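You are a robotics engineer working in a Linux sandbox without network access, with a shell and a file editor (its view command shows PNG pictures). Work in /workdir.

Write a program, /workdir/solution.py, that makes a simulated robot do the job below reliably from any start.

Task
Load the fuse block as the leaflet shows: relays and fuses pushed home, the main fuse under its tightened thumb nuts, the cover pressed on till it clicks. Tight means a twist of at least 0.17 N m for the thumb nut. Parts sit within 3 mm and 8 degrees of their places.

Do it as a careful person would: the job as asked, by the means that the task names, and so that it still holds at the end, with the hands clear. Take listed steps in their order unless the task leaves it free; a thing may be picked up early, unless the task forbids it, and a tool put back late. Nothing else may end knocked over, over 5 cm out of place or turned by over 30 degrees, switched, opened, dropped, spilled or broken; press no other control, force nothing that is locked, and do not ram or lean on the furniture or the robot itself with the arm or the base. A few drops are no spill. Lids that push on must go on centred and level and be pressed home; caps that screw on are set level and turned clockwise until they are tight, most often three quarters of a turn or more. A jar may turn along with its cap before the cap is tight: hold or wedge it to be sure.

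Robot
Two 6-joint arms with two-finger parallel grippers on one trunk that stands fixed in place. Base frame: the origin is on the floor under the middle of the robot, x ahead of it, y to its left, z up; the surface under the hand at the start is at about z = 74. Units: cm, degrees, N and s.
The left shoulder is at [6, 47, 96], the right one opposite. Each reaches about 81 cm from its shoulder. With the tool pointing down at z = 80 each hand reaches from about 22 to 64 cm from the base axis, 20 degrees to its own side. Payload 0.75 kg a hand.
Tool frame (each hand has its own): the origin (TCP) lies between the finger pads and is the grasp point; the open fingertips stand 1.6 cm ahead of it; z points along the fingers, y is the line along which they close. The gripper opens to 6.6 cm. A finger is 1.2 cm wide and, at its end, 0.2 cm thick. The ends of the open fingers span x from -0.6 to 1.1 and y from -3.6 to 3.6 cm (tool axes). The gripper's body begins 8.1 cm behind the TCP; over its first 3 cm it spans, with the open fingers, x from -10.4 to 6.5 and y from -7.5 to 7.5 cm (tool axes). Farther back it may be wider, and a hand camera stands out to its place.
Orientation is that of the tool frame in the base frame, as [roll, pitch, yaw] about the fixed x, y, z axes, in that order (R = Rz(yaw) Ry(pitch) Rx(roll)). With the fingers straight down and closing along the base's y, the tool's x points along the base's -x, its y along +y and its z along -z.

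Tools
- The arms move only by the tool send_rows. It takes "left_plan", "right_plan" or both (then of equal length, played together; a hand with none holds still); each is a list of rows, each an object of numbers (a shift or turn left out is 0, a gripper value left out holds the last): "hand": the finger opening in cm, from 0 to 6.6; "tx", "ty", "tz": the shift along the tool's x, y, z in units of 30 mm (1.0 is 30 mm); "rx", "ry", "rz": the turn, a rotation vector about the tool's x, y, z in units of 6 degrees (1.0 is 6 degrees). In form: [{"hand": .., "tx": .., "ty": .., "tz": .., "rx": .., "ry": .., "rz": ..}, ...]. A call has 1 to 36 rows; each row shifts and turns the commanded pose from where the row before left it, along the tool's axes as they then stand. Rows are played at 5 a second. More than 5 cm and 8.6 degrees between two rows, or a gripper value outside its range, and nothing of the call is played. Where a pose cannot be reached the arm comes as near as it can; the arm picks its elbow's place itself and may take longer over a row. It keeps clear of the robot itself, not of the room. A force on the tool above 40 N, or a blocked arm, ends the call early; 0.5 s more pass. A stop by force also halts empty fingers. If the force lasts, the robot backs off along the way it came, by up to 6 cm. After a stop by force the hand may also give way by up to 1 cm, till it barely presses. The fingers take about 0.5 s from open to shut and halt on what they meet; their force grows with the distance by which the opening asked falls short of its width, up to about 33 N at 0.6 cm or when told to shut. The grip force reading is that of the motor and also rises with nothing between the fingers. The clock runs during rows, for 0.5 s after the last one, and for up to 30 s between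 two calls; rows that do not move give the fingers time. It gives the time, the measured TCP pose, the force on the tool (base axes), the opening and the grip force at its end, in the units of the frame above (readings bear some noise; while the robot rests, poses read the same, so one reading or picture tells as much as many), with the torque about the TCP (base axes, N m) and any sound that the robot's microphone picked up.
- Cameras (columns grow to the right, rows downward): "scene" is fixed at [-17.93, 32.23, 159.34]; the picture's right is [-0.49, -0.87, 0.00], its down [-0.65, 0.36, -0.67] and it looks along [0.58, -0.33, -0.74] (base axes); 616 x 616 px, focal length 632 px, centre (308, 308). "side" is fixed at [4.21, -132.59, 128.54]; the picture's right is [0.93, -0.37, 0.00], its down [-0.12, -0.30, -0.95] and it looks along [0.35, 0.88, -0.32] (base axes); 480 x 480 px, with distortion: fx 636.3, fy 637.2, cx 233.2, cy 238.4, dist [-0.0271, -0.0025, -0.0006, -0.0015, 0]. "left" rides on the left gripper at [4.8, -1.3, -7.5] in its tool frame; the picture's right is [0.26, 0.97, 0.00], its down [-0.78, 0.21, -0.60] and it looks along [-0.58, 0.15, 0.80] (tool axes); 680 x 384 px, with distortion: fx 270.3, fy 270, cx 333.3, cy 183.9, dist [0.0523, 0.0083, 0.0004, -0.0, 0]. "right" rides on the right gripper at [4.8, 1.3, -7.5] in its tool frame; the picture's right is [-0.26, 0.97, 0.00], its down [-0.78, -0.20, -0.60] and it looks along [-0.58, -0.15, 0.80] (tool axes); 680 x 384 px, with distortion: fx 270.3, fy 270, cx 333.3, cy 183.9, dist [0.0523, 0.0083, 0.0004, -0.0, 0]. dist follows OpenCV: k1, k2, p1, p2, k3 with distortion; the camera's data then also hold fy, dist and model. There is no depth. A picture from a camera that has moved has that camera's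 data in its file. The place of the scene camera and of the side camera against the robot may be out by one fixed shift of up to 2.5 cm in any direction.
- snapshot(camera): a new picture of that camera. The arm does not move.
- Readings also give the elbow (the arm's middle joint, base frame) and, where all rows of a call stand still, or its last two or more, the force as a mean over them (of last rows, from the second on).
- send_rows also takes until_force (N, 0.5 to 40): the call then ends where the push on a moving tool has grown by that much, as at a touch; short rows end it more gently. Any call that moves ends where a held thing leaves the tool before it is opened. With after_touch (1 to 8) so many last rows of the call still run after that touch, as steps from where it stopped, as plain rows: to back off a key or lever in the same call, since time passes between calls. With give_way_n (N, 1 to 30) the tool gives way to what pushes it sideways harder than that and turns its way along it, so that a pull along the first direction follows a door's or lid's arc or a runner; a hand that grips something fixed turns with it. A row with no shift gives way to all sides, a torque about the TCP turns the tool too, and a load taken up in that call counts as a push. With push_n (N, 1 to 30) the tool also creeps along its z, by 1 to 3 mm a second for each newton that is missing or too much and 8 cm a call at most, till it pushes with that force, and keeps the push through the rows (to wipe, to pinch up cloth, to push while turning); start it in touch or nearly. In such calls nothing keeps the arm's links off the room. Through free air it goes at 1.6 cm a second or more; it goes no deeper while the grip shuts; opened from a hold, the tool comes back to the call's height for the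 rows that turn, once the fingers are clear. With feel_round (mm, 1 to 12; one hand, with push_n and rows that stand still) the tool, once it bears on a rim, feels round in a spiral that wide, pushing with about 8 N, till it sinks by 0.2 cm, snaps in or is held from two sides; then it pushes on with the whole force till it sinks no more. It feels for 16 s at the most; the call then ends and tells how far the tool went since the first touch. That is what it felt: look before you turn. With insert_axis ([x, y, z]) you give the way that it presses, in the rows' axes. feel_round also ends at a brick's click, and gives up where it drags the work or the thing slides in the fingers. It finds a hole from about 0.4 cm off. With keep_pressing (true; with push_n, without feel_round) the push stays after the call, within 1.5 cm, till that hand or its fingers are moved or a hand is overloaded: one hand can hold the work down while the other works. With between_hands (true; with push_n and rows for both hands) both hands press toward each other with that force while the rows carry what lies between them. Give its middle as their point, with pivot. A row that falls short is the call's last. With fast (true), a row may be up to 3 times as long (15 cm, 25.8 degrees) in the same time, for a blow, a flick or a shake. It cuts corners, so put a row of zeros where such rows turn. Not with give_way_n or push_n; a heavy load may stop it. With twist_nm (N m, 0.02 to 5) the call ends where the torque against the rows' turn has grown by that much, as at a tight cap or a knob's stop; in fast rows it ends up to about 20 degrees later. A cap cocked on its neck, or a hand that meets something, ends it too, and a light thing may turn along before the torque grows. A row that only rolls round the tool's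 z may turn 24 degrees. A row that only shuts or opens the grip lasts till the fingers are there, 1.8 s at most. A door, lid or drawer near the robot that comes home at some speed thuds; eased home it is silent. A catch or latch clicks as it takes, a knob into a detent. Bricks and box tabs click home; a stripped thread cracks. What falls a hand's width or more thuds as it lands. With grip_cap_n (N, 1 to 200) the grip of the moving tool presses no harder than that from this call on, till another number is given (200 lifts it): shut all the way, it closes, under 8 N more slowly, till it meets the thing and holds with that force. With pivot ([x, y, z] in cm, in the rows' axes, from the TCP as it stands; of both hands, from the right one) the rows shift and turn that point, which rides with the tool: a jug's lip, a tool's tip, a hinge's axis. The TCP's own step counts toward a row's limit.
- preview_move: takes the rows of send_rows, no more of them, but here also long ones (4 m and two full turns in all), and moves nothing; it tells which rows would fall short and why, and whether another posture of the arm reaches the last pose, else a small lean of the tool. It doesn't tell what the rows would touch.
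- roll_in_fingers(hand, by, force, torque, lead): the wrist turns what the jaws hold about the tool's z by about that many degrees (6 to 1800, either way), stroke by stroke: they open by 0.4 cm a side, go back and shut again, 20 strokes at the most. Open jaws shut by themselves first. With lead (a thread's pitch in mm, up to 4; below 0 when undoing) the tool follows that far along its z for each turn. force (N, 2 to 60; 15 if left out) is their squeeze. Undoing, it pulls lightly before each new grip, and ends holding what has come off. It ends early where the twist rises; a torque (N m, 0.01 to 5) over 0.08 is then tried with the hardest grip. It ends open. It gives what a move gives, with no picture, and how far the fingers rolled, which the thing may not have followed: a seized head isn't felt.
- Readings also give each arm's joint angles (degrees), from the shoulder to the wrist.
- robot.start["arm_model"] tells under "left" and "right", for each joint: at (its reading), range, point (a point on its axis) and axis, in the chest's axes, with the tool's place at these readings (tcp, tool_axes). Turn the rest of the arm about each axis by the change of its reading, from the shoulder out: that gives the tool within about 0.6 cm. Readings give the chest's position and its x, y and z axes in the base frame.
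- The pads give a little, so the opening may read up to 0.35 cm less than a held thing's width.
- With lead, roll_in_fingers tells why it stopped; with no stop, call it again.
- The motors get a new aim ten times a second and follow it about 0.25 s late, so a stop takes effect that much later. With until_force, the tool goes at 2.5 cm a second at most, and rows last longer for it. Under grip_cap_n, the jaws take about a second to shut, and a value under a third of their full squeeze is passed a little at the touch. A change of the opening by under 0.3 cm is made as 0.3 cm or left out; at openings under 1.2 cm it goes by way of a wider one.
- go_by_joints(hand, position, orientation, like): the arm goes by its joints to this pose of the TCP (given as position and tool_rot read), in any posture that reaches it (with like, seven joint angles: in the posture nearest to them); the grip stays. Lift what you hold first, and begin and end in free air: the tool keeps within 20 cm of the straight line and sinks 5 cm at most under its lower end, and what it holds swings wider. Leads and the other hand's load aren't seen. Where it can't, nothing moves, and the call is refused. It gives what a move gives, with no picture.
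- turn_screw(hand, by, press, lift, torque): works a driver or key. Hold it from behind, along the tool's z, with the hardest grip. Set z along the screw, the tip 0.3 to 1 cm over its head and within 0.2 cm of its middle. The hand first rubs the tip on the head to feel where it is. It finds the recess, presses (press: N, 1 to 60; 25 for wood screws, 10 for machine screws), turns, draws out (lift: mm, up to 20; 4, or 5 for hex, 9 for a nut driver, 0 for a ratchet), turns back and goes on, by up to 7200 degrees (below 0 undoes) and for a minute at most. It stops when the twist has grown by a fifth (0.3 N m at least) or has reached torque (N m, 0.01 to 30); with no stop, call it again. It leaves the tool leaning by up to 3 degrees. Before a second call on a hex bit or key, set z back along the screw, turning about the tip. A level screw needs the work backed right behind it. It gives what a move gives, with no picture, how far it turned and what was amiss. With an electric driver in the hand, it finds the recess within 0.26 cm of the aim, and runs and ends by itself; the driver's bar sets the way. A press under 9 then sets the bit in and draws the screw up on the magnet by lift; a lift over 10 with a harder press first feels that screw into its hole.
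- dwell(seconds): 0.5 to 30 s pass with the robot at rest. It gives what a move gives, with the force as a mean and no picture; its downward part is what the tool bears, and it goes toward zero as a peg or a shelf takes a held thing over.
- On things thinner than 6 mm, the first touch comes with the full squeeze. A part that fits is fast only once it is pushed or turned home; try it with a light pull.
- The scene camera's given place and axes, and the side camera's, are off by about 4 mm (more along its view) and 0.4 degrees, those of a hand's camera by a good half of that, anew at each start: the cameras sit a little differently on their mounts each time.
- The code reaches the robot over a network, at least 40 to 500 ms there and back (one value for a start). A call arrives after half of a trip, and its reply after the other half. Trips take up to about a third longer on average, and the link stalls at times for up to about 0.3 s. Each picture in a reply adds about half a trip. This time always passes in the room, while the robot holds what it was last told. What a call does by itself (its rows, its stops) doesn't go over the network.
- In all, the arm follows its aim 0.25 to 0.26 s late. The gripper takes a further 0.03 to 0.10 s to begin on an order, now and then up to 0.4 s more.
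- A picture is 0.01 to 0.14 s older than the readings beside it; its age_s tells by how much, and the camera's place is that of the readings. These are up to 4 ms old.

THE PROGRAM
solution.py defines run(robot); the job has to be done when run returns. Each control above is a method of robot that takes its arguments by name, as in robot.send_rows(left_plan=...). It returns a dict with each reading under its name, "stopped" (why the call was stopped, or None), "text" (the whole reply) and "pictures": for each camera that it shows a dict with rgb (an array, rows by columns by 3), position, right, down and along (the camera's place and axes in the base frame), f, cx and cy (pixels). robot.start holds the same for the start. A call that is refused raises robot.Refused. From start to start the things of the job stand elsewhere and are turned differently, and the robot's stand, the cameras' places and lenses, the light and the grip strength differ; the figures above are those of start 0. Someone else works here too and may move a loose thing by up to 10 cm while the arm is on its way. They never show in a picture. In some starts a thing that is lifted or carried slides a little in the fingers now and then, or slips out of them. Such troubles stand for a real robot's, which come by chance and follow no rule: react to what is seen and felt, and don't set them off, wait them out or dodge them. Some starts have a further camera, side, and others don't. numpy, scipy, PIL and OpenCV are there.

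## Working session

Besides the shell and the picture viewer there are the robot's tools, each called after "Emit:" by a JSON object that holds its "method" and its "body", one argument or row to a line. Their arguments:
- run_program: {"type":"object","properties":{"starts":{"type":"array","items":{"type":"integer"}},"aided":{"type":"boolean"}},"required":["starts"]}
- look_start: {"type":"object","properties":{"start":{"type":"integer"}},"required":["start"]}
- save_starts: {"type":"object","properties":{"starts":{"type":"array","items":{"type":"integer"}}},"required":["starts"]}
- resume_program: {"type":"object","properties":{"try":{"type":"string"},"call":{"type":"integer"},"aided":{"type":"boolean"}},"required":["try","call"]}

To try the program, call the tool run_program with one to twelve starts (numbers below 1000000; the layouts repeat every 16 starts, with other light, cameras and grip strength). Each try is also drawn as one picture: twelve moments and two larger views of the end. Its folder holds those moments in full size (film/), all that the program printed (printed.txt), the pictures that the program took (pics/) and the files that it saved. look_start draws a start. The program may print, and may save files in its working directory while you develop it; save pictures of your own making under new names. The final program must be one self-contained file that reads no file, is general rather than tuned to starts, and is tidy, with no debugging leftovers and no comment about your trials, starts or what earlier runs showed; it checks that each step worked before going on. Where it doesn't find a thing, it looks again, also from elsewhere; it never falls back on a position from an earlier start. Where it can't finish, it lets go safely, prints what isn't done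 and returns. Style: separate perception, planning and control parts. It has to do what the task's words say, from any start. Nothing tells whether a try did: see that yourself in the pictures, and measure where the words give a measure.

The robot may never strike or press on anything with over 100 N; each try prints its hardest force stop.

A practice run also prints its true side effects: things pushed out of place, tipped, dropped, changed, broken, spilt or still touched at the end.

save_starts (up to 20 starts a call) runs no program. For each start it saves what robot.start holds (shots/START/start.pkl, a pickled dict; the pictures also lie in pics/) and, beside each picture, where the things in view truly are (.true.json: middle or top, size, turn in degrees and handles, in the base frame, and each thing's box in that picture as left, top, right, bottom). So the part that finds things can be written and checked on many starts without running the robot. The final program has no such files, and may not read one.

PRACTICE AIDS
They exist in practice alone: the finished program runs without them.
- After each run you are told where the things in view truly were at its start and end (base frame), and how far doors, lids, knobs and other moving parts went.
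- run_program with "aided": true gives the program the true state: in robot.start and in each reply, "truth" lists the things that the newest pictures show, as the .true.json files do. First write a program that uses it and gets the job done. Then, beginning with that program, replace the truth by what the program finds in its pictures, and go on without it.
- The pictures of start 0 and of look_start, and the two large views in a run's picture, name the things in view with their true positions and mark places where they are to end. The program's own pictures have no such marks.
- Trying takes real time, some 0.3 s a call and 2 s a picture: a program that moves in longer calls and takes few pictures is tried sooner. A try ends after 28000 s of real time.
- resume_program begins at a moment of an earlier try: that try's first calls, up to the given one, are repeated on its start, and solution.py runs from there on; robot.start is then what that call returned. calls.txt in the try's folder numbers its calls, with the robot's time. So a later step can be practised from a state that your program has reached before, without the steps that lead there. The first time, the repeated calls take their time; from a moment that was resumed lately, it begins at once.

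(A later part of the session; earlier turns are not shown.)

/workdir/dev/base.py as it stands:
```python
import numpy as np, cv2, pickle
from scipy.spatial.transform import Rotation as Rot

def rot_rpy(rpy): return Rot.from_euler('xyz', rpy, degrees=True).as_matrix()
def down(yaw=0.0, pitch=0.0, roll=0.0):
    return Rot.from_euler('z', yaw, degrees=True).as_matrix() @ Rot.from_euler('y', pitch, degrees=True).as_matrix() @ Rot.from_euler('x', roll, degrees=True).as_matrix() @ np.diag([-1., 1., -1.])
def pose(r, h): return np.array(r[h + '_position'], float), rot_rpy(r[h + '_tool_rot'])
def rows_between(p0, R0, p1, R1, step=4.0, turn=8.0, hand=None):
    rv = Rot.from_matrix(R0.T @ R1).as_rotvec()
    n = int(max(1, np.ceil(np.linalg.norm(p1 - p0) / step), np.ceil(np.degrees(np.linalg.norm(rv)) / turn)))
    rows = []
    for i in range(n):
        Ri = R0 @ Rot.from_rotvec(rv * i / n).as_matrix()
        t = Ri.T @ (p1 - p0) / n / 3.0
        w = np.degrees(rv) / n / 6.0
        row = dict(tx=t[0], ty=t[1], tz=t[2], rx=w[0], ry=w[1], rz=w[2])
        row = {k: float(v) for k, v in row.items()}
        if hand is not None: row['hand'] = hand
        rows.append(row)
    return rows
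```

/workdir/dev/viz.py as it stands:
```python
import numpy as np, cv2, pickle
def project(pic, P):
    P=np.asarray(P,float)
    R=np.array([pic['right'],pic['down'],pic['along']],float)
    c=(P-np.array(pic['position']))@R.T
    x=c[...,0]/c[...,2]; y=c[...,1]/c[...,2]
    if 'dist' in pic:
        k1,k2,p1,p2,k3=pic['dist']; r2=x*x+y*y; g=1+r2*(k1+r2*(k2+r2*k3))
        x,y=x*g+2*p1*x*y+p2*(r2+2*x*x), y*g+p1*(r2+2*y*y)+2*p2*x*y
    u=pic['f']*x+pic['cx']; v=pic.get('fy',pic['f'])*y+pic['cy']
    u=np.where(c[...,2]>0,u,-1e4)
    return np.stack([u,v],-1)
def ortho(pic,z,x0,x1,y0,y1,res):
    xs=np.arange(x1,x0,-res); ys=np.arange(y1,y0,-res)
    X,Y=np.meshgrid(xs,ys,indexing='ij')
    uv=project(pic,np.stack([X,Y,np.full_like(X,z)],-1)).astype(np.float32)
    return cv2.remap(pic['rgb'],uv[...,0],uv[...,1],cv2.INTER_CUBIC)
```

View /tmp/m0.png

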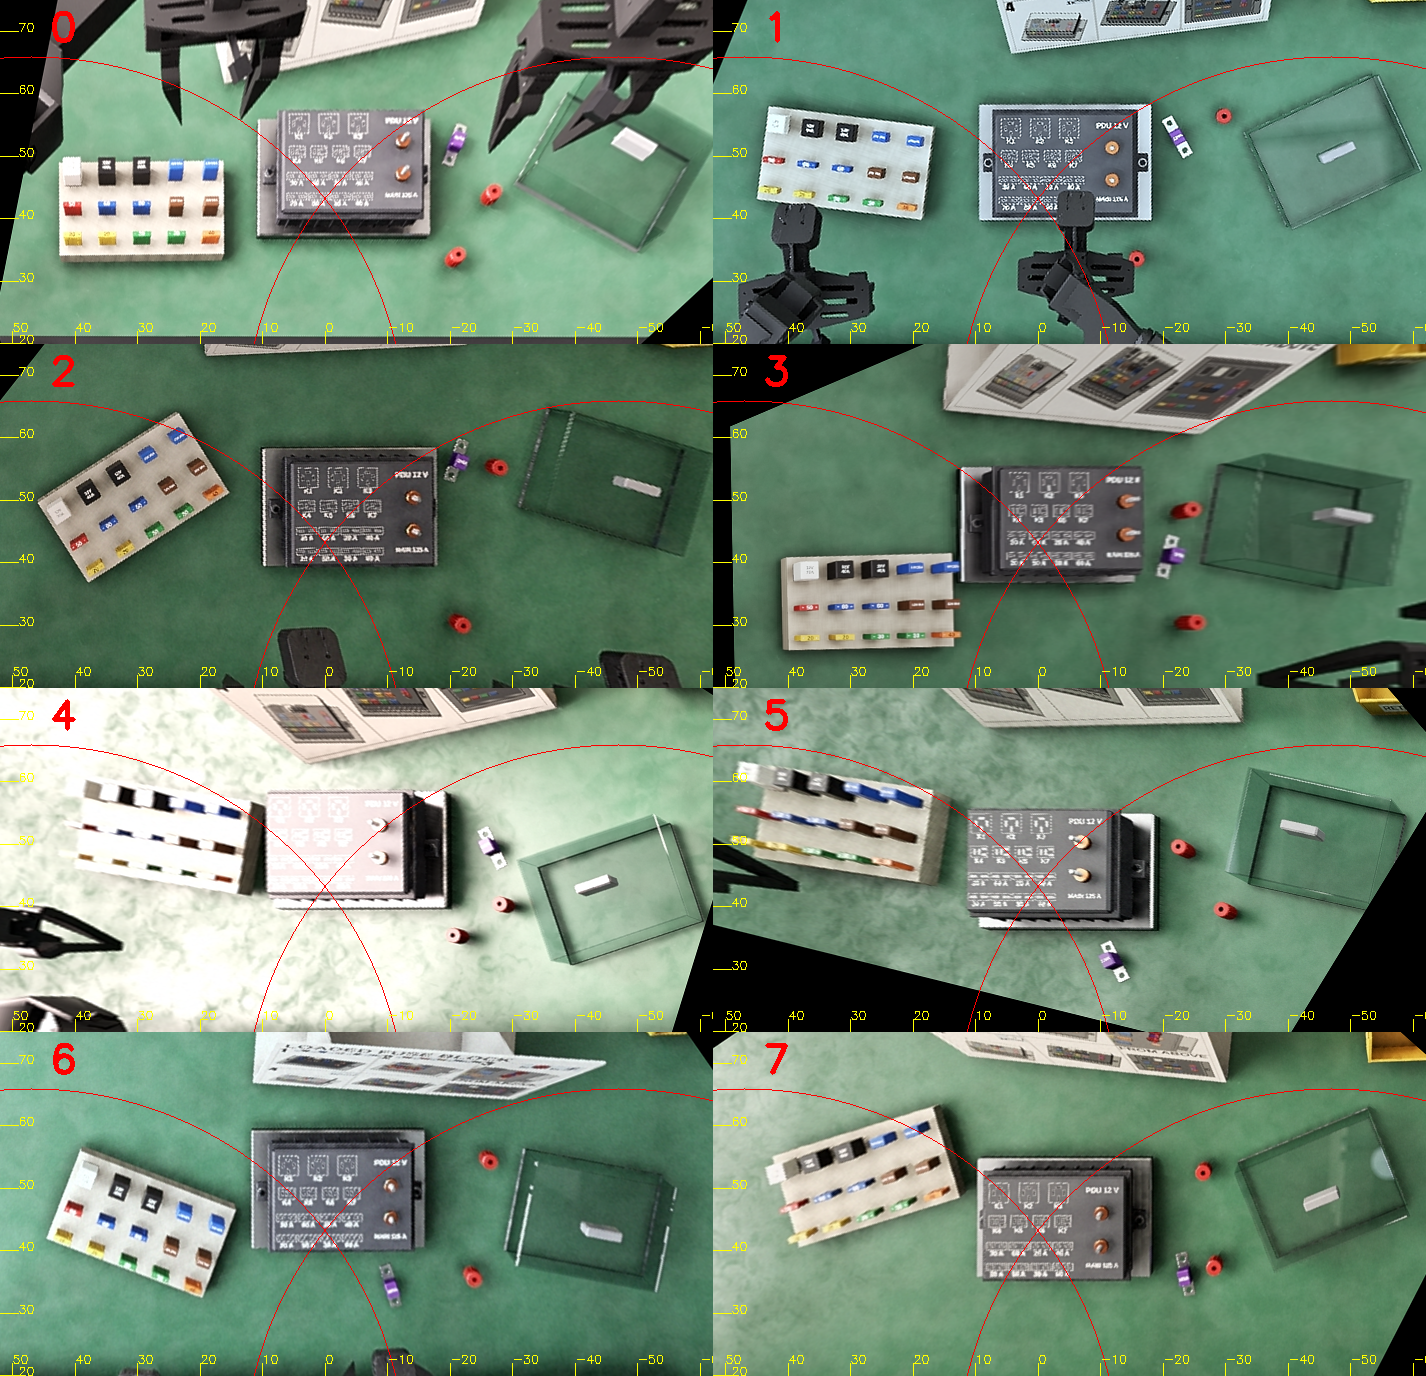

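View /tmp/m1.png

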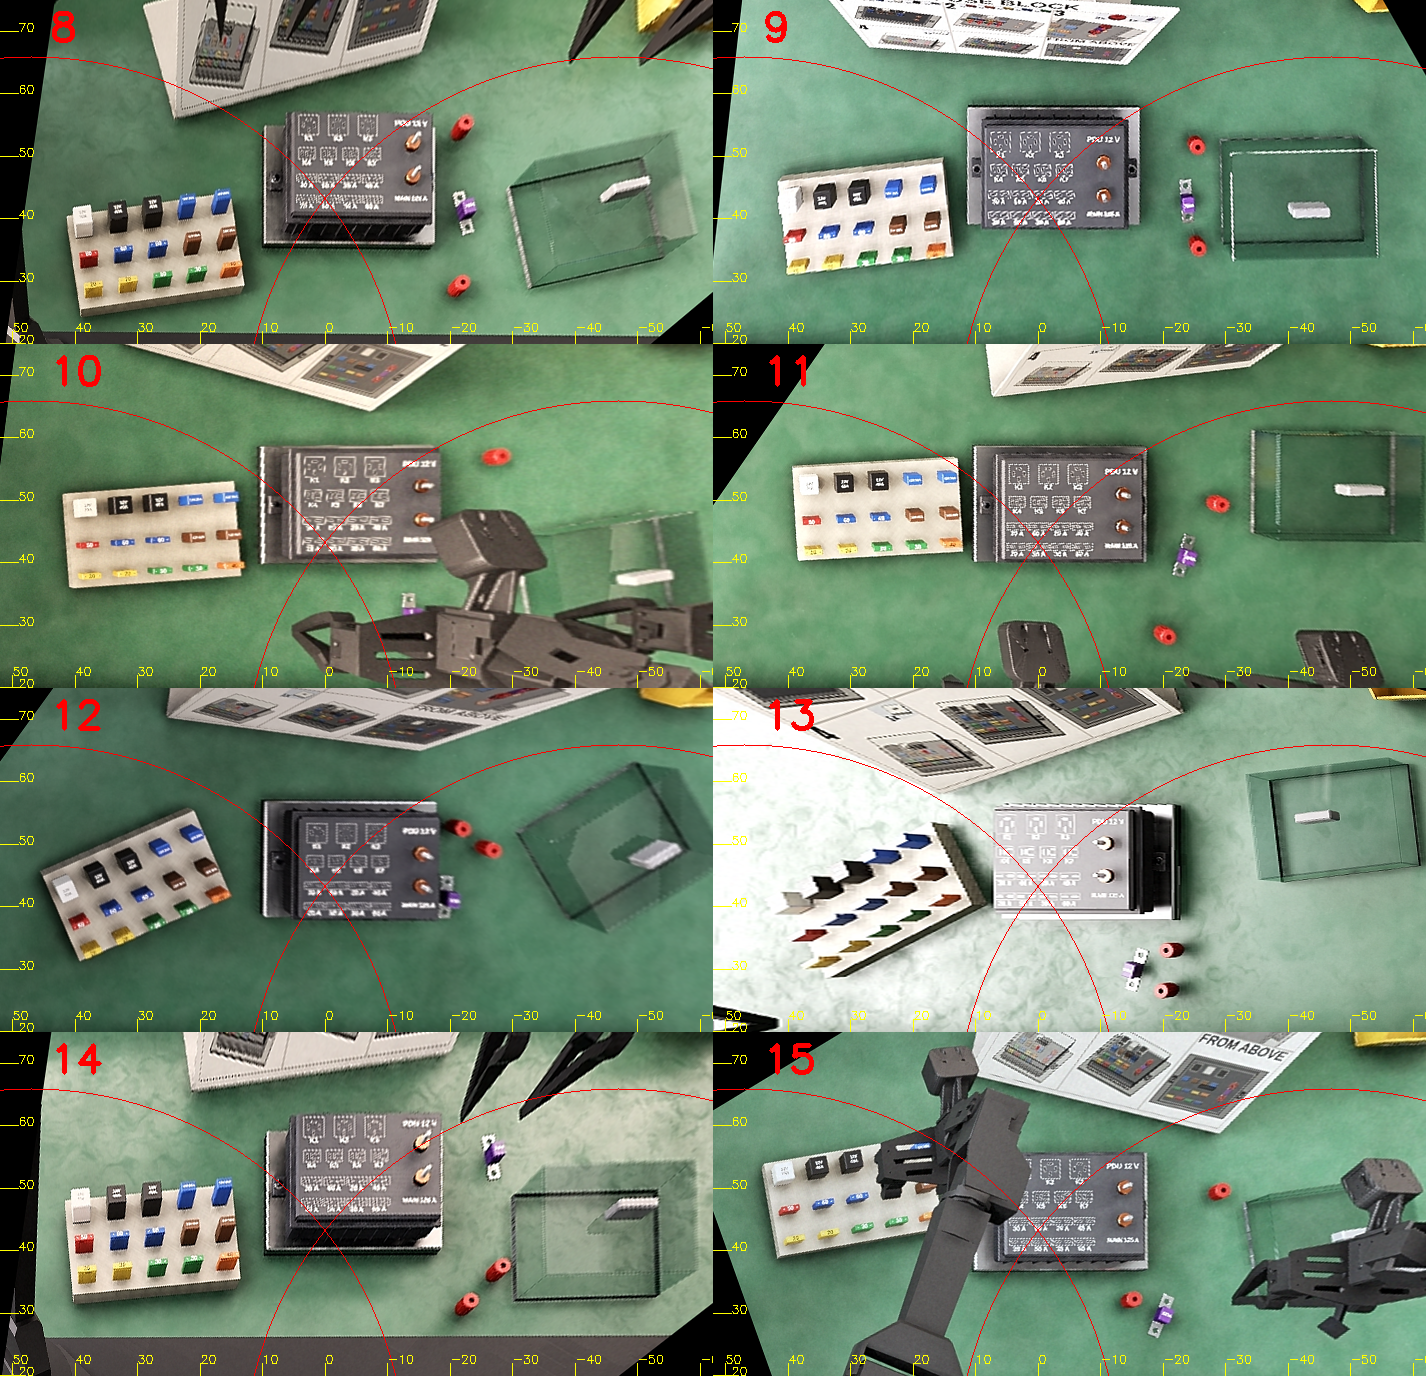

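```bash
cd /workdir; cat > dev/kin.py <<'EOF'
import numpy as np
from scipy.spatial.transform import Rotation as Rot
class Kin:
    def __init__(s, m, chest=(0,0,96.)):
        keep=[i for i,a in enumerate(m['axis']) if np.linalg.norm(a)>0.5]
        s.keep=keep
        s.at=np.array(m['at'])[keep]; s.rng=np.array(m['range'])[keep]
        s.pt=np.array(m['point'])[keep]+chest; s.ax=np.array(m['axis'],float)[keep]
        s.ax/=np.linalg.norm(s.ax,axis=1)[:,None]
        s.tcp=np.array(m['tcp'])+chest; s.R0=Rot.from_matrix(np.array(m['tool_axes']).T).as_matrix()
    def fk(s,q):
        R=np.eye(3); t=np.zeros(3); pts=[]; axs=[]
        for i in range(6):
            pts.append(R@s.pt[i]+t); axs.append(R@s.ax[i])
            Q=Rot.from_rotvec(s.ax[i]*np.radians(q[i]-s.at[i])).as_matrix()
            t=t+R@(s.pt[i]-Q@s.pt[i]); R=R@Q
        p=R@s.tcp+t
        J=np.array([np.r_[np.cross(a,p-o),a] for a,o in zip(axs,pts)]).T
        return p,R@s.R0,J,pts
    def ik(s,p,R,q=None):
        q=np.array(s.at if q is None else q,float)
        for it in range(80):
            pp,RR,J,_=s.fk(q)
            e=np.r_[p-pp,20*Rot.from_matrix(R@RR.T).as_rotvec()]
            if np.linalg.norm(e)<1e-3: break
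            J[3:]*=20
            dq=np.degrees(J.T@np.linalg.solve(J@J.T+0.5*np.eye(6),e))
            dq*=min(1,15/np.abs(dq).max())
            q=np.clip(q+dq,s.rng[:,0],s.rng[:,1])
        return q,np.linalg.norm(e)
EOF
python3 -c "
import sys; sys.path.insert(0,'dev')
from kin import *; from base import *
np.set_printoptions(precision=2,suppress=True)
d=pickle.load(open('shots/0/start.pkl','rb'))
L=pickle.load(open('runs/003_start0/log.pkl','rb'))
K={h:Kin(d['arm_model'][h]) for h in ('left','right')}
for r in L:
    if 'clock' not in r: continue
    for h in K:
        q=np.array(r[h+'_joint angles'])[K[h].keep]
        p,R,J,pts=K[h].fk(q); p0,R0=pose(r,h)
        print(h,p-p0,np.degrees(Rot.from_matrix(R@R0.T).as_rotvec()),end=' | ')
    print()
for name,h,p,R in [('a','left',[44,2,90],down(-45,-25)),('b','left',[44,2,90],down(135,25)),('c','right',[46,-8,90],down(-135,25)),('d','right',[46,-8,90],down(180,25)),('e','left',[46,0,90],down(180,30)),('f','left',[46,0,90],down(90,30))]:
    q,e=K[h].ik(np.array(p,float),R); print(name,R[:,2],R[:,0],q,e)
"
```

```text
left [ 0.03 -0.02  0.01] [-0.12 -0.05  0.05] | right [ 0.03 -0.02 -0.01] [-0.02 -0.07 -0.01] | 
left [ 0.04 -0.   -0.05] [ 0.01 -0.05  0.06] | right [ 0.   -0.02  0.  ] [-0.02 -0.07 -0.01] | 
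left [-0.01 -0.   -0.06] [-0.02  0.03  0.06] | right [ 0.01 -0.01  0.01] [-0.02 -0.07 -0.01] | 
left [-0.   -0.01 -0.02] [ 0.02  0.   -0.02] | right [-0.01 -0.03 -0.04] [-0.05  0.03 -0.01] | 
left [ 0.   -0.01  0.02] [0.   0.06 0.04] | right [-0.    0.01 -0.05] [ 0.04  0.06 -0.03] | 
left [ 0.01  0.   -0.  ] [ 0.   -0.01 -0.06] | right [-0.    0.    0.01] [ 0.07 -0.03 -0.03] | 
left [0.03 0.03 0.02] [ 0.03 -0.02  0.04] | right [0.01 0.01 0.01] [ 0.07 -0.03  0.07] | 
left [ 0.    0.02 -0.09] [0.09 0.08 0.09] | right [0.04 0.03 0.01] [ 0.11 -0.02  0.07] | 
left [ 0.02 -0.02 -0.01] [-0.01 -0.06  0.01] | right [ 0.01  0.02 -0.05] [-0.03  0.07  0.07] | 
left [-0.    0.02 -0.01] [-0.06  0.07  0.01] | right [0.01 0.02 0.  ] [ 0.01 -0.02  0.07] | 
left [-0.03 -0.01 -0.06] [ 0.1   0.   -0.09] | right [-0.02 -0.01  0.01] [0.04 0.02 0.04] | 
left [ 0.02  0.03 -0.01] [ 0.01 -0.07  0.01] | right [ 0.01  0.01 -0.04] [ 0.05 -0.02 -0.11] | 
left [ 0.    0.04 -0.02] [0.01 0.03 0.01] | right [-0.   -0.02 -0.01] [ 0.08 -0.02 -0.09] | 
a [ 0.3  -0.3  -0.91] [-0.64  0.64 -0.42] [50.62 34.6  73.27 -3.22 47.33  7.24] 4.1680471915200664e-05
b [ 0.3  -0.3  -0.91] [ 0.64 -0.64  0.42] [ 50.62  34.59  73.3   -3.21  47.22 175.  ] 4.269915030849448
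c [ 0.3   0.3  -0.91] [0.64 0.64 0.42] [ 44.13  28.73  83.49   0.55  42.73 175.  ] 1.3117282362604343
d [ 0.42 -0.   -0.91] [ 0.91 -0.    0.42] [  51.02   33.94   74.44  -22.99   57.41 -118.95] 1.3074989349155188e-05
e [ 0.5  -0.   -0.87] [ 0.87 -0.    0.5 ] [  57.44   47.42   51.42  -27.41   66.46 -114.75] 0.00042224950382082287
f [-0.   -0.5  -0.87] [-0.   -0.87  0.5 ] [ 42.78  44.    57.81  25.29  59.33 123.31] 1.3732038423300159e-05
```

```bash
cd /workdir; cat dev/base.py > solution.py; cat >> solution.py <<'EOF'
def run(robot):
    log = []
    st = {'r': robot.start}
    def go(h, p, R, **k):
        p0, R0 = pose(st['r'], h)
        rows = rows_between(p0, R0, np.array(p, float), R, hand=k.get('hand')) + [{}]*2
        r = robot.send_rows(**{h + '_plan': rows})
        st['r'] = r
        print('GO', h, p, '->', r[h+'_position'], r[h+'_tool_rot'], r[h+'_force'], r['clock'], r['stopped'], [ (k,v) for k,v in r.items() if 'reach' in k])
        return r
    def snap(c):
        r = robot.snapshot(camera=c)
        log.append(dict(r=st['r'], cam=c, pic=r['pictures'][c], truth=r.get('truth')))
        print('SNAP', len(log)-1, c)
        return r
    go('right', [35, -35, 100], down(0))
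    go('left', [42, 30, 92], down(0,20)); snap('left')
    go('left', [39, 30, 84], down(0,20)); snap('left')
    go('left', [44, 32, 83], down(0,0)); snap('left')
    go('left', [44, 22, 83], down(0,0)); snap('left')
    go('left', [38, 26, 82], down(0,0)); snap('left')
    go('left', [40, 26, 92], down(0,0))
    go('left', [40, 10, 92], down(0,-10)); snap('left')
    go('left', [43, 3, 92], down(90,0)); 
    go('left', [45, 0, 92], down(90,30)); snap('left'); snap('side'); snap('scene')
    go('left', [45, 0, 85], down(90,30)); snap('left'); snap('side'); snap('scene')
    go('left', [50, 2, 84], down(90,30)); snap('left')
    go('left', [49, -2, 83], down(90,35)); snap('left')
    go('left', [45, -2, 82], down(90,35)); snap('left')
    go('left', [42, -2, 82], down(90,35)); snap('left')
    go('left', [42, 2, 82], down(90,35)); snap('left')
    go('left', [40, 10, 92], down(90,20))
    go('left', [40, 8, 95], down(0,-25)); snap('left')
    go('left', [52, 8, 92], down(0,-35)); snap('left')
    go('left', [35, 30, 98], down(0,0), hand=0); snap('left'); snap('side')
    go('right', [42, -15, 96], down(0,-30)); snap('right')
    go('right', [53, -12, 92], down(0,-40)); snap('right')
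    go('right', [56, -18, 86], down(0,-40)); snap('right')
    go('right', [44, -18, 90], down(0,0)); snap('right')
    go('right', [45, -12, 84], down(0,0)); snap('right')
    go('right', [48, -22, 88], down(0,0)); 
    go('right', [50, -23, 81], down(0,0)); snap('right')
    go('right', [36, -22, 80], down(0,0)); snap('right')
    go('right', [36, -22, 92], down(0,0));
    go('right', [42, -44, 92], down(0,10)); snap('right')
    go('right', [46, -44, 87], down(0,0)); snap('right')
    go('right', [40, -40, 95], down(0,0))
    pickle.dump(log, open('log.pkl', 'wb'))
EOF
```

```text
(no output)
```

Emit:
{"method": "run_program", "body": {
  "starts": [0],
  "aided": true
}}

```text
start 0: the program ran to its end; ended at 78 s after 62 calls; force stops 0; side effects: none; picture: runs/004_start0/film.png
truly, at the start (base frame, cm): main fuse middle [53.6, -22.5, 74.7], turned -109.0 degrees; large relay middle [47.0, 34.6, 76.5], turned 91.0 degrees; large relay middle [47.0, 40.1, 76.5], turned 91.0 degrees; large relay middle [47.1, 29.1, 76.5], turned 91.0 degrees; small relay middle [47.1, 23.6, 76.5], turned 91.0 degrees; small relay middle [41.4, 18.0, 76.5], turned 91.0 degrees; small relay middle [41.3, 23.5, 76.5], turned 91.0 degrees; small relay middle [47.2, 18.1, 76.5], turned 91.0 degrees; maxi fuse middle [36.5, 29.0, 76.2], turned 91.0 degrees; maxi fuse middle [41.2, 34.5, 76.2], turned 91.0 degrees; maxi fuse middle [36.4, 40.0, 76.2], turned 91.0 degrees; maxi fuse middle [36.6, 18.0, 76.2], turned 91.0 degrees; maxi fuse middle [36.4, 34.5, 76.2], turned 91.0 degrees; maxi fuse middle [41.2, 40.0, 76.2], turned 91.0 degrees; maxi fuse middle [36.5, 23.5, 76.2], turned 91.0 degrees; maxi fuse middle [41.3, 29.0, 76.2], turned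 91.0 degrees
truly, at the end (base frame, cm): main fuse middle [53.6, -22.5, 74.7], turned -109.0 degrees; large relay middle [47.0, 34.6, 76.5], turned 91.0 degrees; large relay middle [47.0, 40.1, 76.5], turned 91.0 degrees; large relay middle [47.1, 29.1, 76.5], turned 91.0 degrees; small relay middle [47.1, 23.6, 76.5], turned 91.0 degrees; small relay middle [41.4, 18.0, 76.5], turned 91.0 degrees; small relay middle [41.3, 23.5, 76.5], turned 91.0 degrees; small relay middle [47.2, 18.1, 76.5], turned 91.0 degrees; maxi fuse middle [36.5, 29.0, 76.2], turned 91.0 degrees; maxi fuse middle [41.2, 34.5, 76.2], turned 91.0 degrees; maxi fuse middle [36.4, 40.0, 76.2], turned 91.0 degrees; maxi fuse middle [36.6, 18.0, 76.2], turned 91.0 degrees; maxi fuse middle [36.4, 34.5, 76.2], turned 91.0 degrees; maxi fuse middle [41.2, 40.0, 76.2], turned 91.0 degrees; maxi fuse middle [36.5, 23.5, 76.2], turned 91.0 degrees; maxi fuse middle [41.3, 29.0, 76.2], turned 91.0 degrees
e
SNAP 8 scene
GO left [45, 0, 85] -> [45.22, 0.06, 86.79] [-178.5, -31.1, -90.7] [2.8, -1.5, 3.3] 27.0 None []
SNAP 9 left
SNAP 10 side
SNAP 11 scene
GO left [50, 2, 84] -> [49.9, 2.11, 83.8] [179.4, -29.8, -89.5] [-17.8, 13.0, 0.5] 29.9 None []
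SNAP 12 left
GO left [49, -2, 83] -> [48.48, -2.33, 82.89] [179.8, -34.8, -90.6] [-14.7, 13.9, 2.9] 31.9 None []
SNAP 13 left
GO left [45, -2, 82] -> [44.91, -2.02, 80.53] [179.1, -34.2, -89.4] [17.5, -15.8, -6.5] 33.8 None []
SNAP 14 left
GO left [42, -2, 82] -> [42.04, -1.9, 81.95] [-179.7, -35.0, -90.2] [14.0, -14.7, -6.6] 35.6 None []
SNAP 15 left
GO left [42, 2, 82] -> [42.35, 2.07, 82.12] [179.8, -35.2, -89.5] [13.0, -11.2, -6.0] 37.6 None []
SNAP 16 left
GO left [40, 10, 92] -> [39.8, 9.72, 92.43] [-179.2, -20.8, -90.1] [10.9, -9.5, -2.3] 40.2 None []
GO left [40, 8, 95] -> [40.08, 8.4, 94.65] [179.4, 24.6, -179.8] [10.8, -16.1, 0.3] 44.0 None []
SNAP 17 left
GO left [52, 8, 92] -> [51.92, 8.03, 93.22] [-179.7, 35.1, 180.0] [-10.5, 12.7, -0.6] 46.5 None []
SNAP 18 left
GO left [35, 30, 98] -> [35.14, 29.52, 97.1] [-179.6, 0.4, 179.7] [10.4, -6.4, -1.0] 49.8 None []
SNAP 19 left
SNAP 20 side
GO right [42, -15, 96] -> [41.99, -15.31, 95.8] [-179.6, 29.8, -179.7] [-7.4, -8.1, -0.6] 53.1 None []
SNAP 21 right
GO right [53, -12, 92] -> [53.06, -12.08, 92.09] [179.7, 39.9, 179.3] [-9.6, -8.5, 1.9] 55.5 None []
SNAP 22 right
GO right [56, -18, 86] -> [56.23, -17.37, 86.84] [179.4, 40.9, 179.6] [0.6, 1.3, 4.6] 57.7 None []
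SNAP 23 right
GO right [44, -18, 90] -> [44.18, -18.36, 88.31] [-178.8, -1.5, -179.6] [-2.3, -0.1, -5.7] 60.6 None []
SNAP 24 right
GO right [45, -12, 84] -> [45.04, -11.82, 84.93] [179.7, 0.5, -179.8] [-7.8, -6.4, 2.1] 62.7 None []
SNAP 25 right
GO right [48, -22, 88] -> [48.08, -22.1, 87.22] [179.9, -0.3, 179.7] [9.5, 5.8, -3.0] 64.9 None []
GO right [50, -23, 81] -> [49.77, -22.46, 82.17] [179.7, 0.5, 180.0] [-11.6, -5.5, 2.4] 66.5 None []
SNAP 26 right
GO right [36, -22, 80] -> [36.0, -22.34, 79.24] [-179.6, -0.3, -179.7] [9.8, 8.0, -5.2] 68.9 None []
SNAP 27 right
GO right [36, -22, 92] -> [35.79, -22.41, 91.81] [-179.6, -0.3, 179.8] [-0.4, 0.2, -7.3] 71.4 None []
GO right [42, -44, 92] -> [41.86, -43.63, 92.26] [178.6, -9.2, -179.7] [-10.5, -0.8, -2.2] 73.8 None []
SNAP 28 right
GO right [46, -44, 87] -> [46.45, -44.01, 87.44] [179.8, 0.4, 179.8] [0.2, 0.8, 3.9] 76.0 None []
SNAP 29 right
GO right [40, -40, 95] -> [39.92, -40.07, 94.71] [-180.0, -0.6, -180.0] [11.0, 2.2, -1.0] 78.3 None []
```

```bash
cd /workdir; cat >> dev/viz.py <<'EOF'
def sheet(ims, cols, path, labels=None, scale=1.0):
    out=[]
    H=max(i.shape[0] for i in ims); W=max(i.shape[1] for i in ims)
    for k,im in enumerate(ims):
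        c=np.zeros((H,W,3),np.uint8); c[:im.shape[0],:im.shape[1]]=im[:,:,::-1] if im.ndim==3 else im[...,None]
        if scale!=1: c=cv2.resize(c,None,fx=scale,fy=scale,interpolation=cv2.INTER_CUBIC if scale>1 else cv2.INTER_AREA)
        if labels is not None: cv2.putText(c,str(labels[k]),(5,22),0,0.7,(0,255,255),2)
        out.append(c)
    while len(out)%cols: out.append(np.zeros_like(out[0]))
    cv2.imwrite(path,np.vstack([np.hstack(out[i:i+cols]) for i in range(0,len(out),cols)]))
EOF
python3 -c "
import sys; sys.path.insert(0,'dev')
from viz import *
L=pickle.load(open('runs/004_start0/log.pkl','rb'))
def S(ids,p): sheet([L[i]['pic']['rgb'][::-1,::-1] if L[i]['cam'] in('left','right') else L[i]['pic']['rgb'] for i in ids],2,p,ids)
S([0,1,2,3,4,5],'/tmp/a.png'); S([6,9,12,13,14,16],'/tmp/b.png'); S([17,18,19,21,22,23,24,25],'/tmp/c.png')
"
```

```text
(no output)
```

View /tmp/a.png

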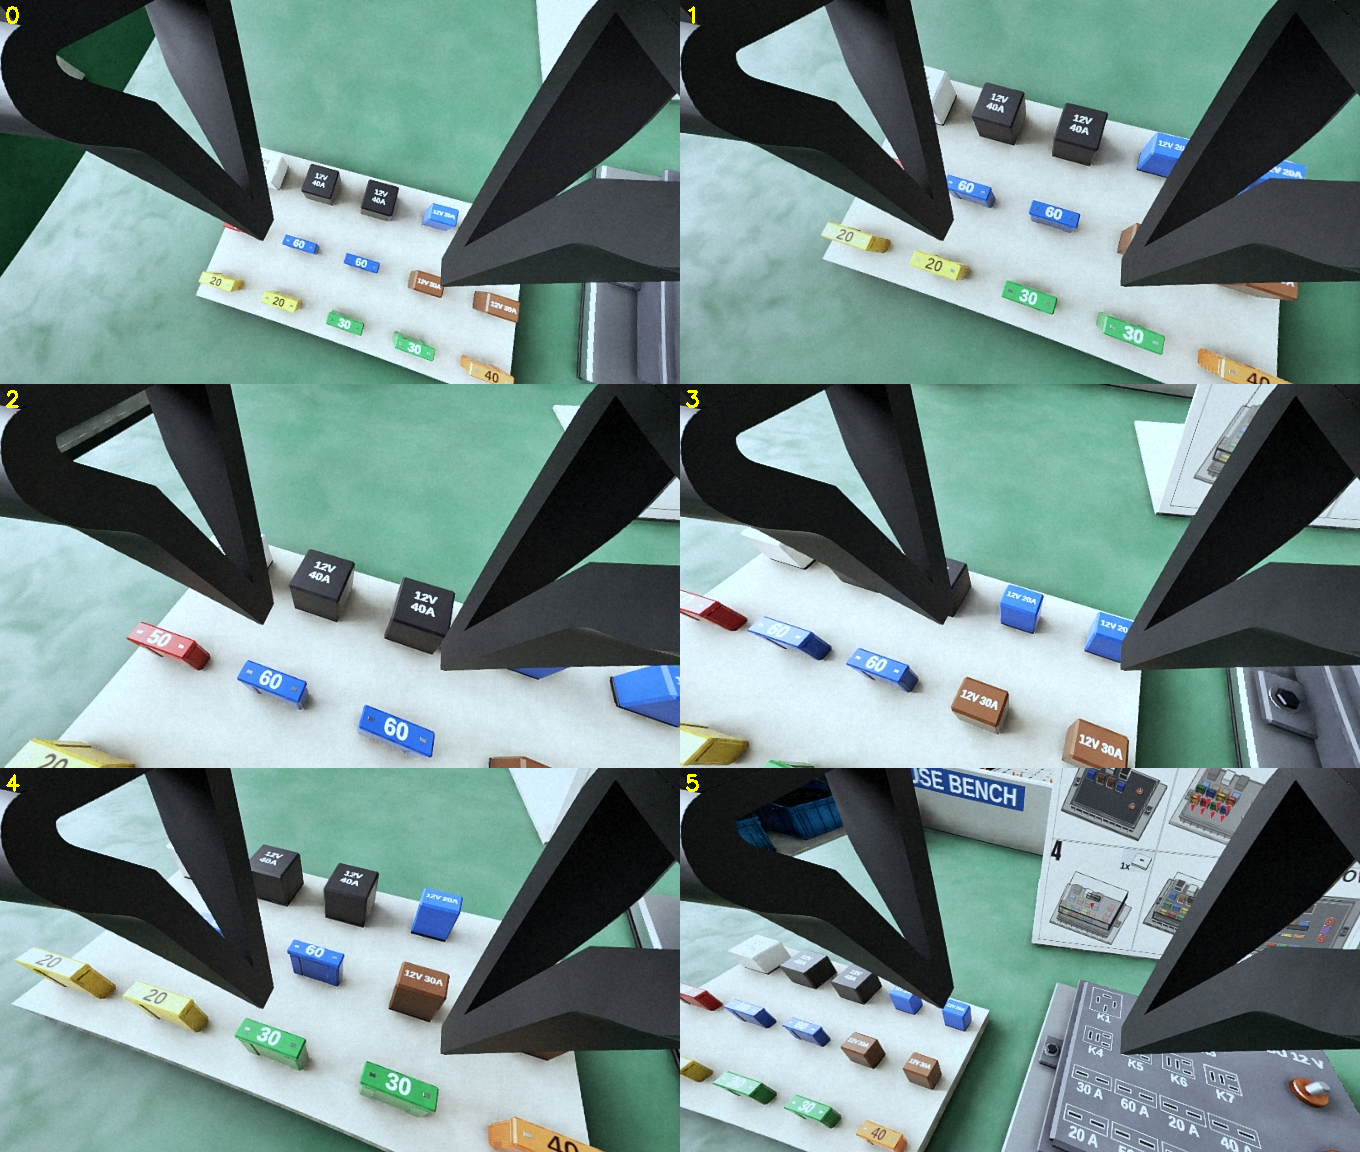

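View /tmp/b.png

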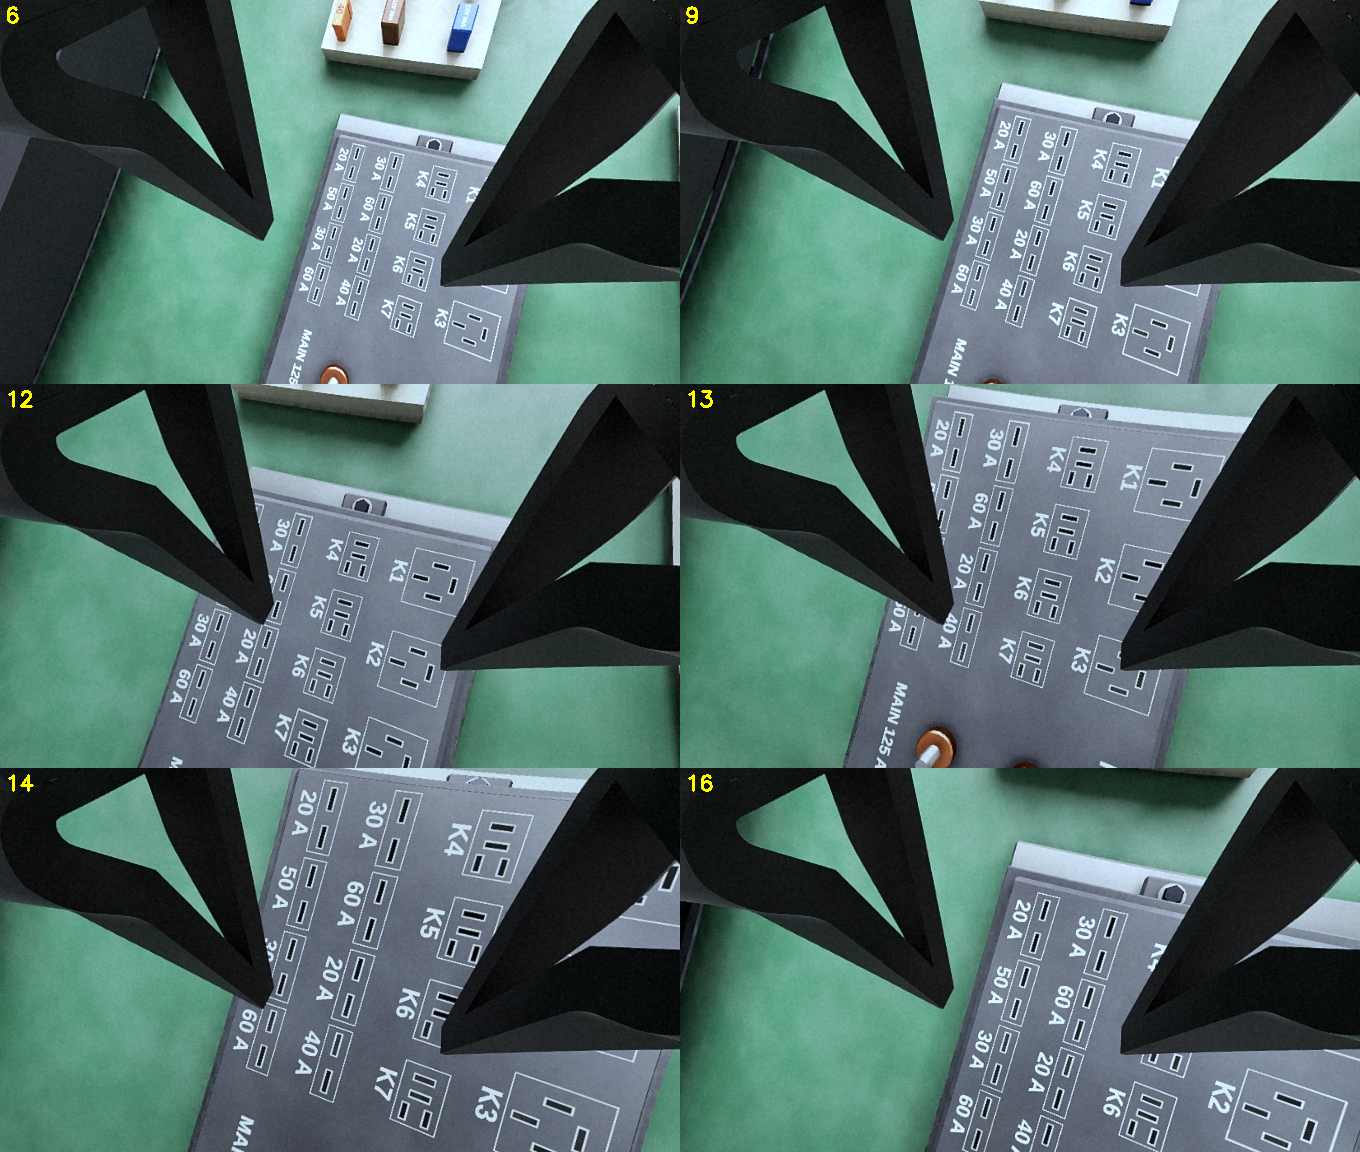

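View /tmp/c.png

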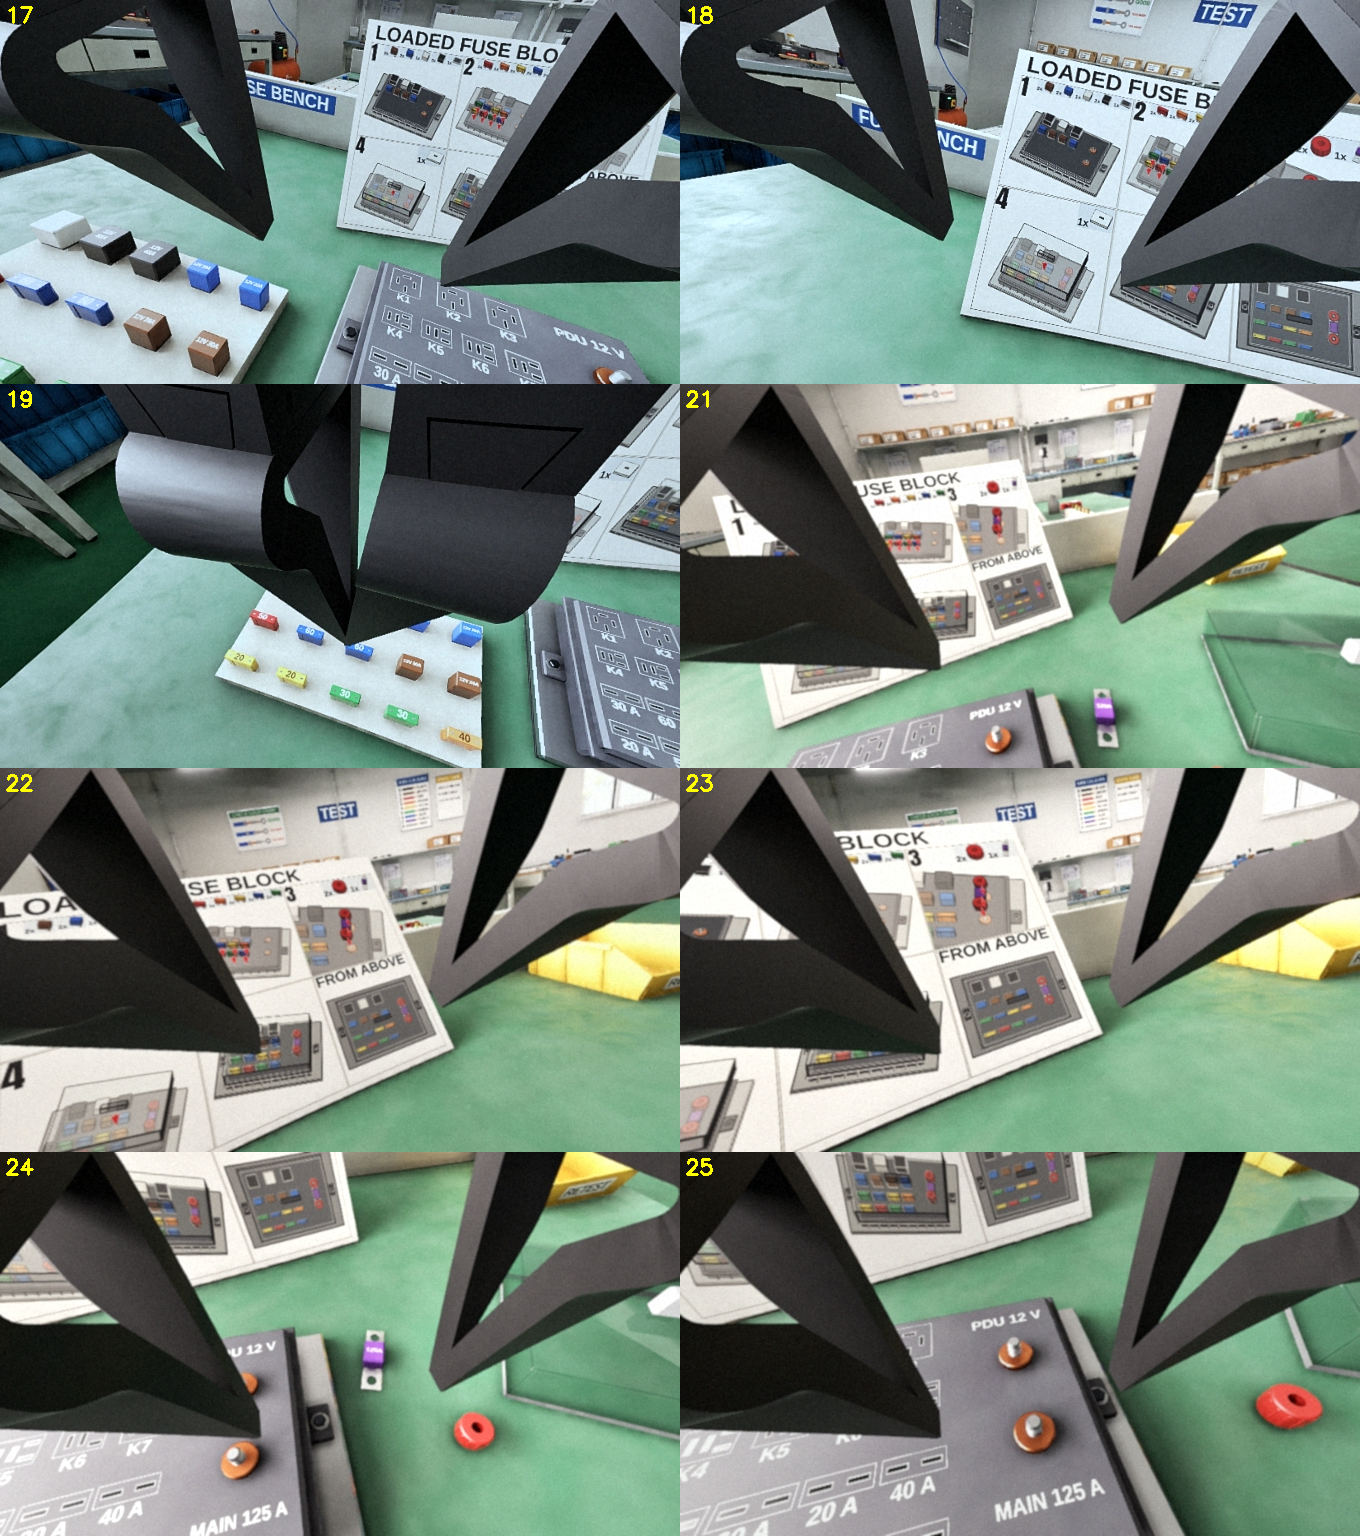

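```bash
cd /workdir; python3 -c "
import sys; sys.path.insert(0,'dev')
from viz import *
L=pickle.load(open('runs/004_start0/log.pkl','rb'))
ref=L[18]['pic']['rgb'][::-1,::-1]
d5=pickle.load(open('shots/5/start.pkl','rb'))['pictures']['scene']['rgb']
# reference: rectified leaflet from start 5
src=np.float32([[260+360/4,70+33/4],[260+1185/4,70+410/4],[260+712/4,70+1268/4],[260+42/4,70+718/4]])
W,H=420,297
Hm=cv2.getPerspectiveTransform(src,np.float32([[0,0],[W,0],[W,H],[0,H]]))
T=cv2.warpPerspective(d5,Hm,(W,H),flags=cv2.INTER_CUBIC)
sift=cv2.SIFT_create(contrastThreshold=0.01)
kt,dt=sift.detectAndCompute(cv2.cvtColor(T,cv2.COLOR_RGB2GRAY),None)
out=[];lab=[]
for s in range(16):
    d=pickle.load(open(f'shots/{s}/start.pkl','rb')); best=(0,None,None)
    for c,p in d['pictures'].items():
        for sx,sy in ((2,2),(3,2),(2,3),(4,2),(2,4)):
            im=cv2.resize(p['rgb'],None,fx=sx,fy=sy,interpolation=cv2.INTER_CUBIC)
            k,de=sift.detectAndCompute(cv2.cvtColor(im,cv2.COLOR_RGB2GRAY),None)
            m=[a for a,b in cv2.BFMatcher().knnMatch(dt,de,2) if a.distance<0.8*b.distance]
            if len(m)<8: continue
            Hh,inl=cv2.findHomography(np.float32([k[a.trainIdx].pt for a in m]),np.float32([kt[a.queryIdx].pt for a in m]),cv2.RANSAC,4)
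            if Hh is not None and inl.sum()>best[0] and len(set(a.trainIdx for a,i in zip(m,inl) if i))>0.8*inl.sum(): best=(inl.sum(),cv2.warpPerspective(im,Hh,(W,H),flags=cv2.INTER_CUBIC),c)
    out.append(best[1] if best[1] is not None else np.zeros_like(T)); lab.append(f'{s} {best[2]}')
sheet(out,4,'/tmp/a.png',lab)
def S(ids,p): sheet([L[i]['pic']['rgb'][::-1,::-1] if L[i]['cam'] in('left','right') else L[i]['pic']['rgb'] for i in ids],2,p,ids)
S([26,27,28,29],'/tmp/b.png')
sheet([L[10]['pic']['rgb'][100:340,60:300],L[20]['pic']['rgb'][20:260,20:260]],2,'/tmp/c.png',scale=3)
"
```

```text
(no output)
```

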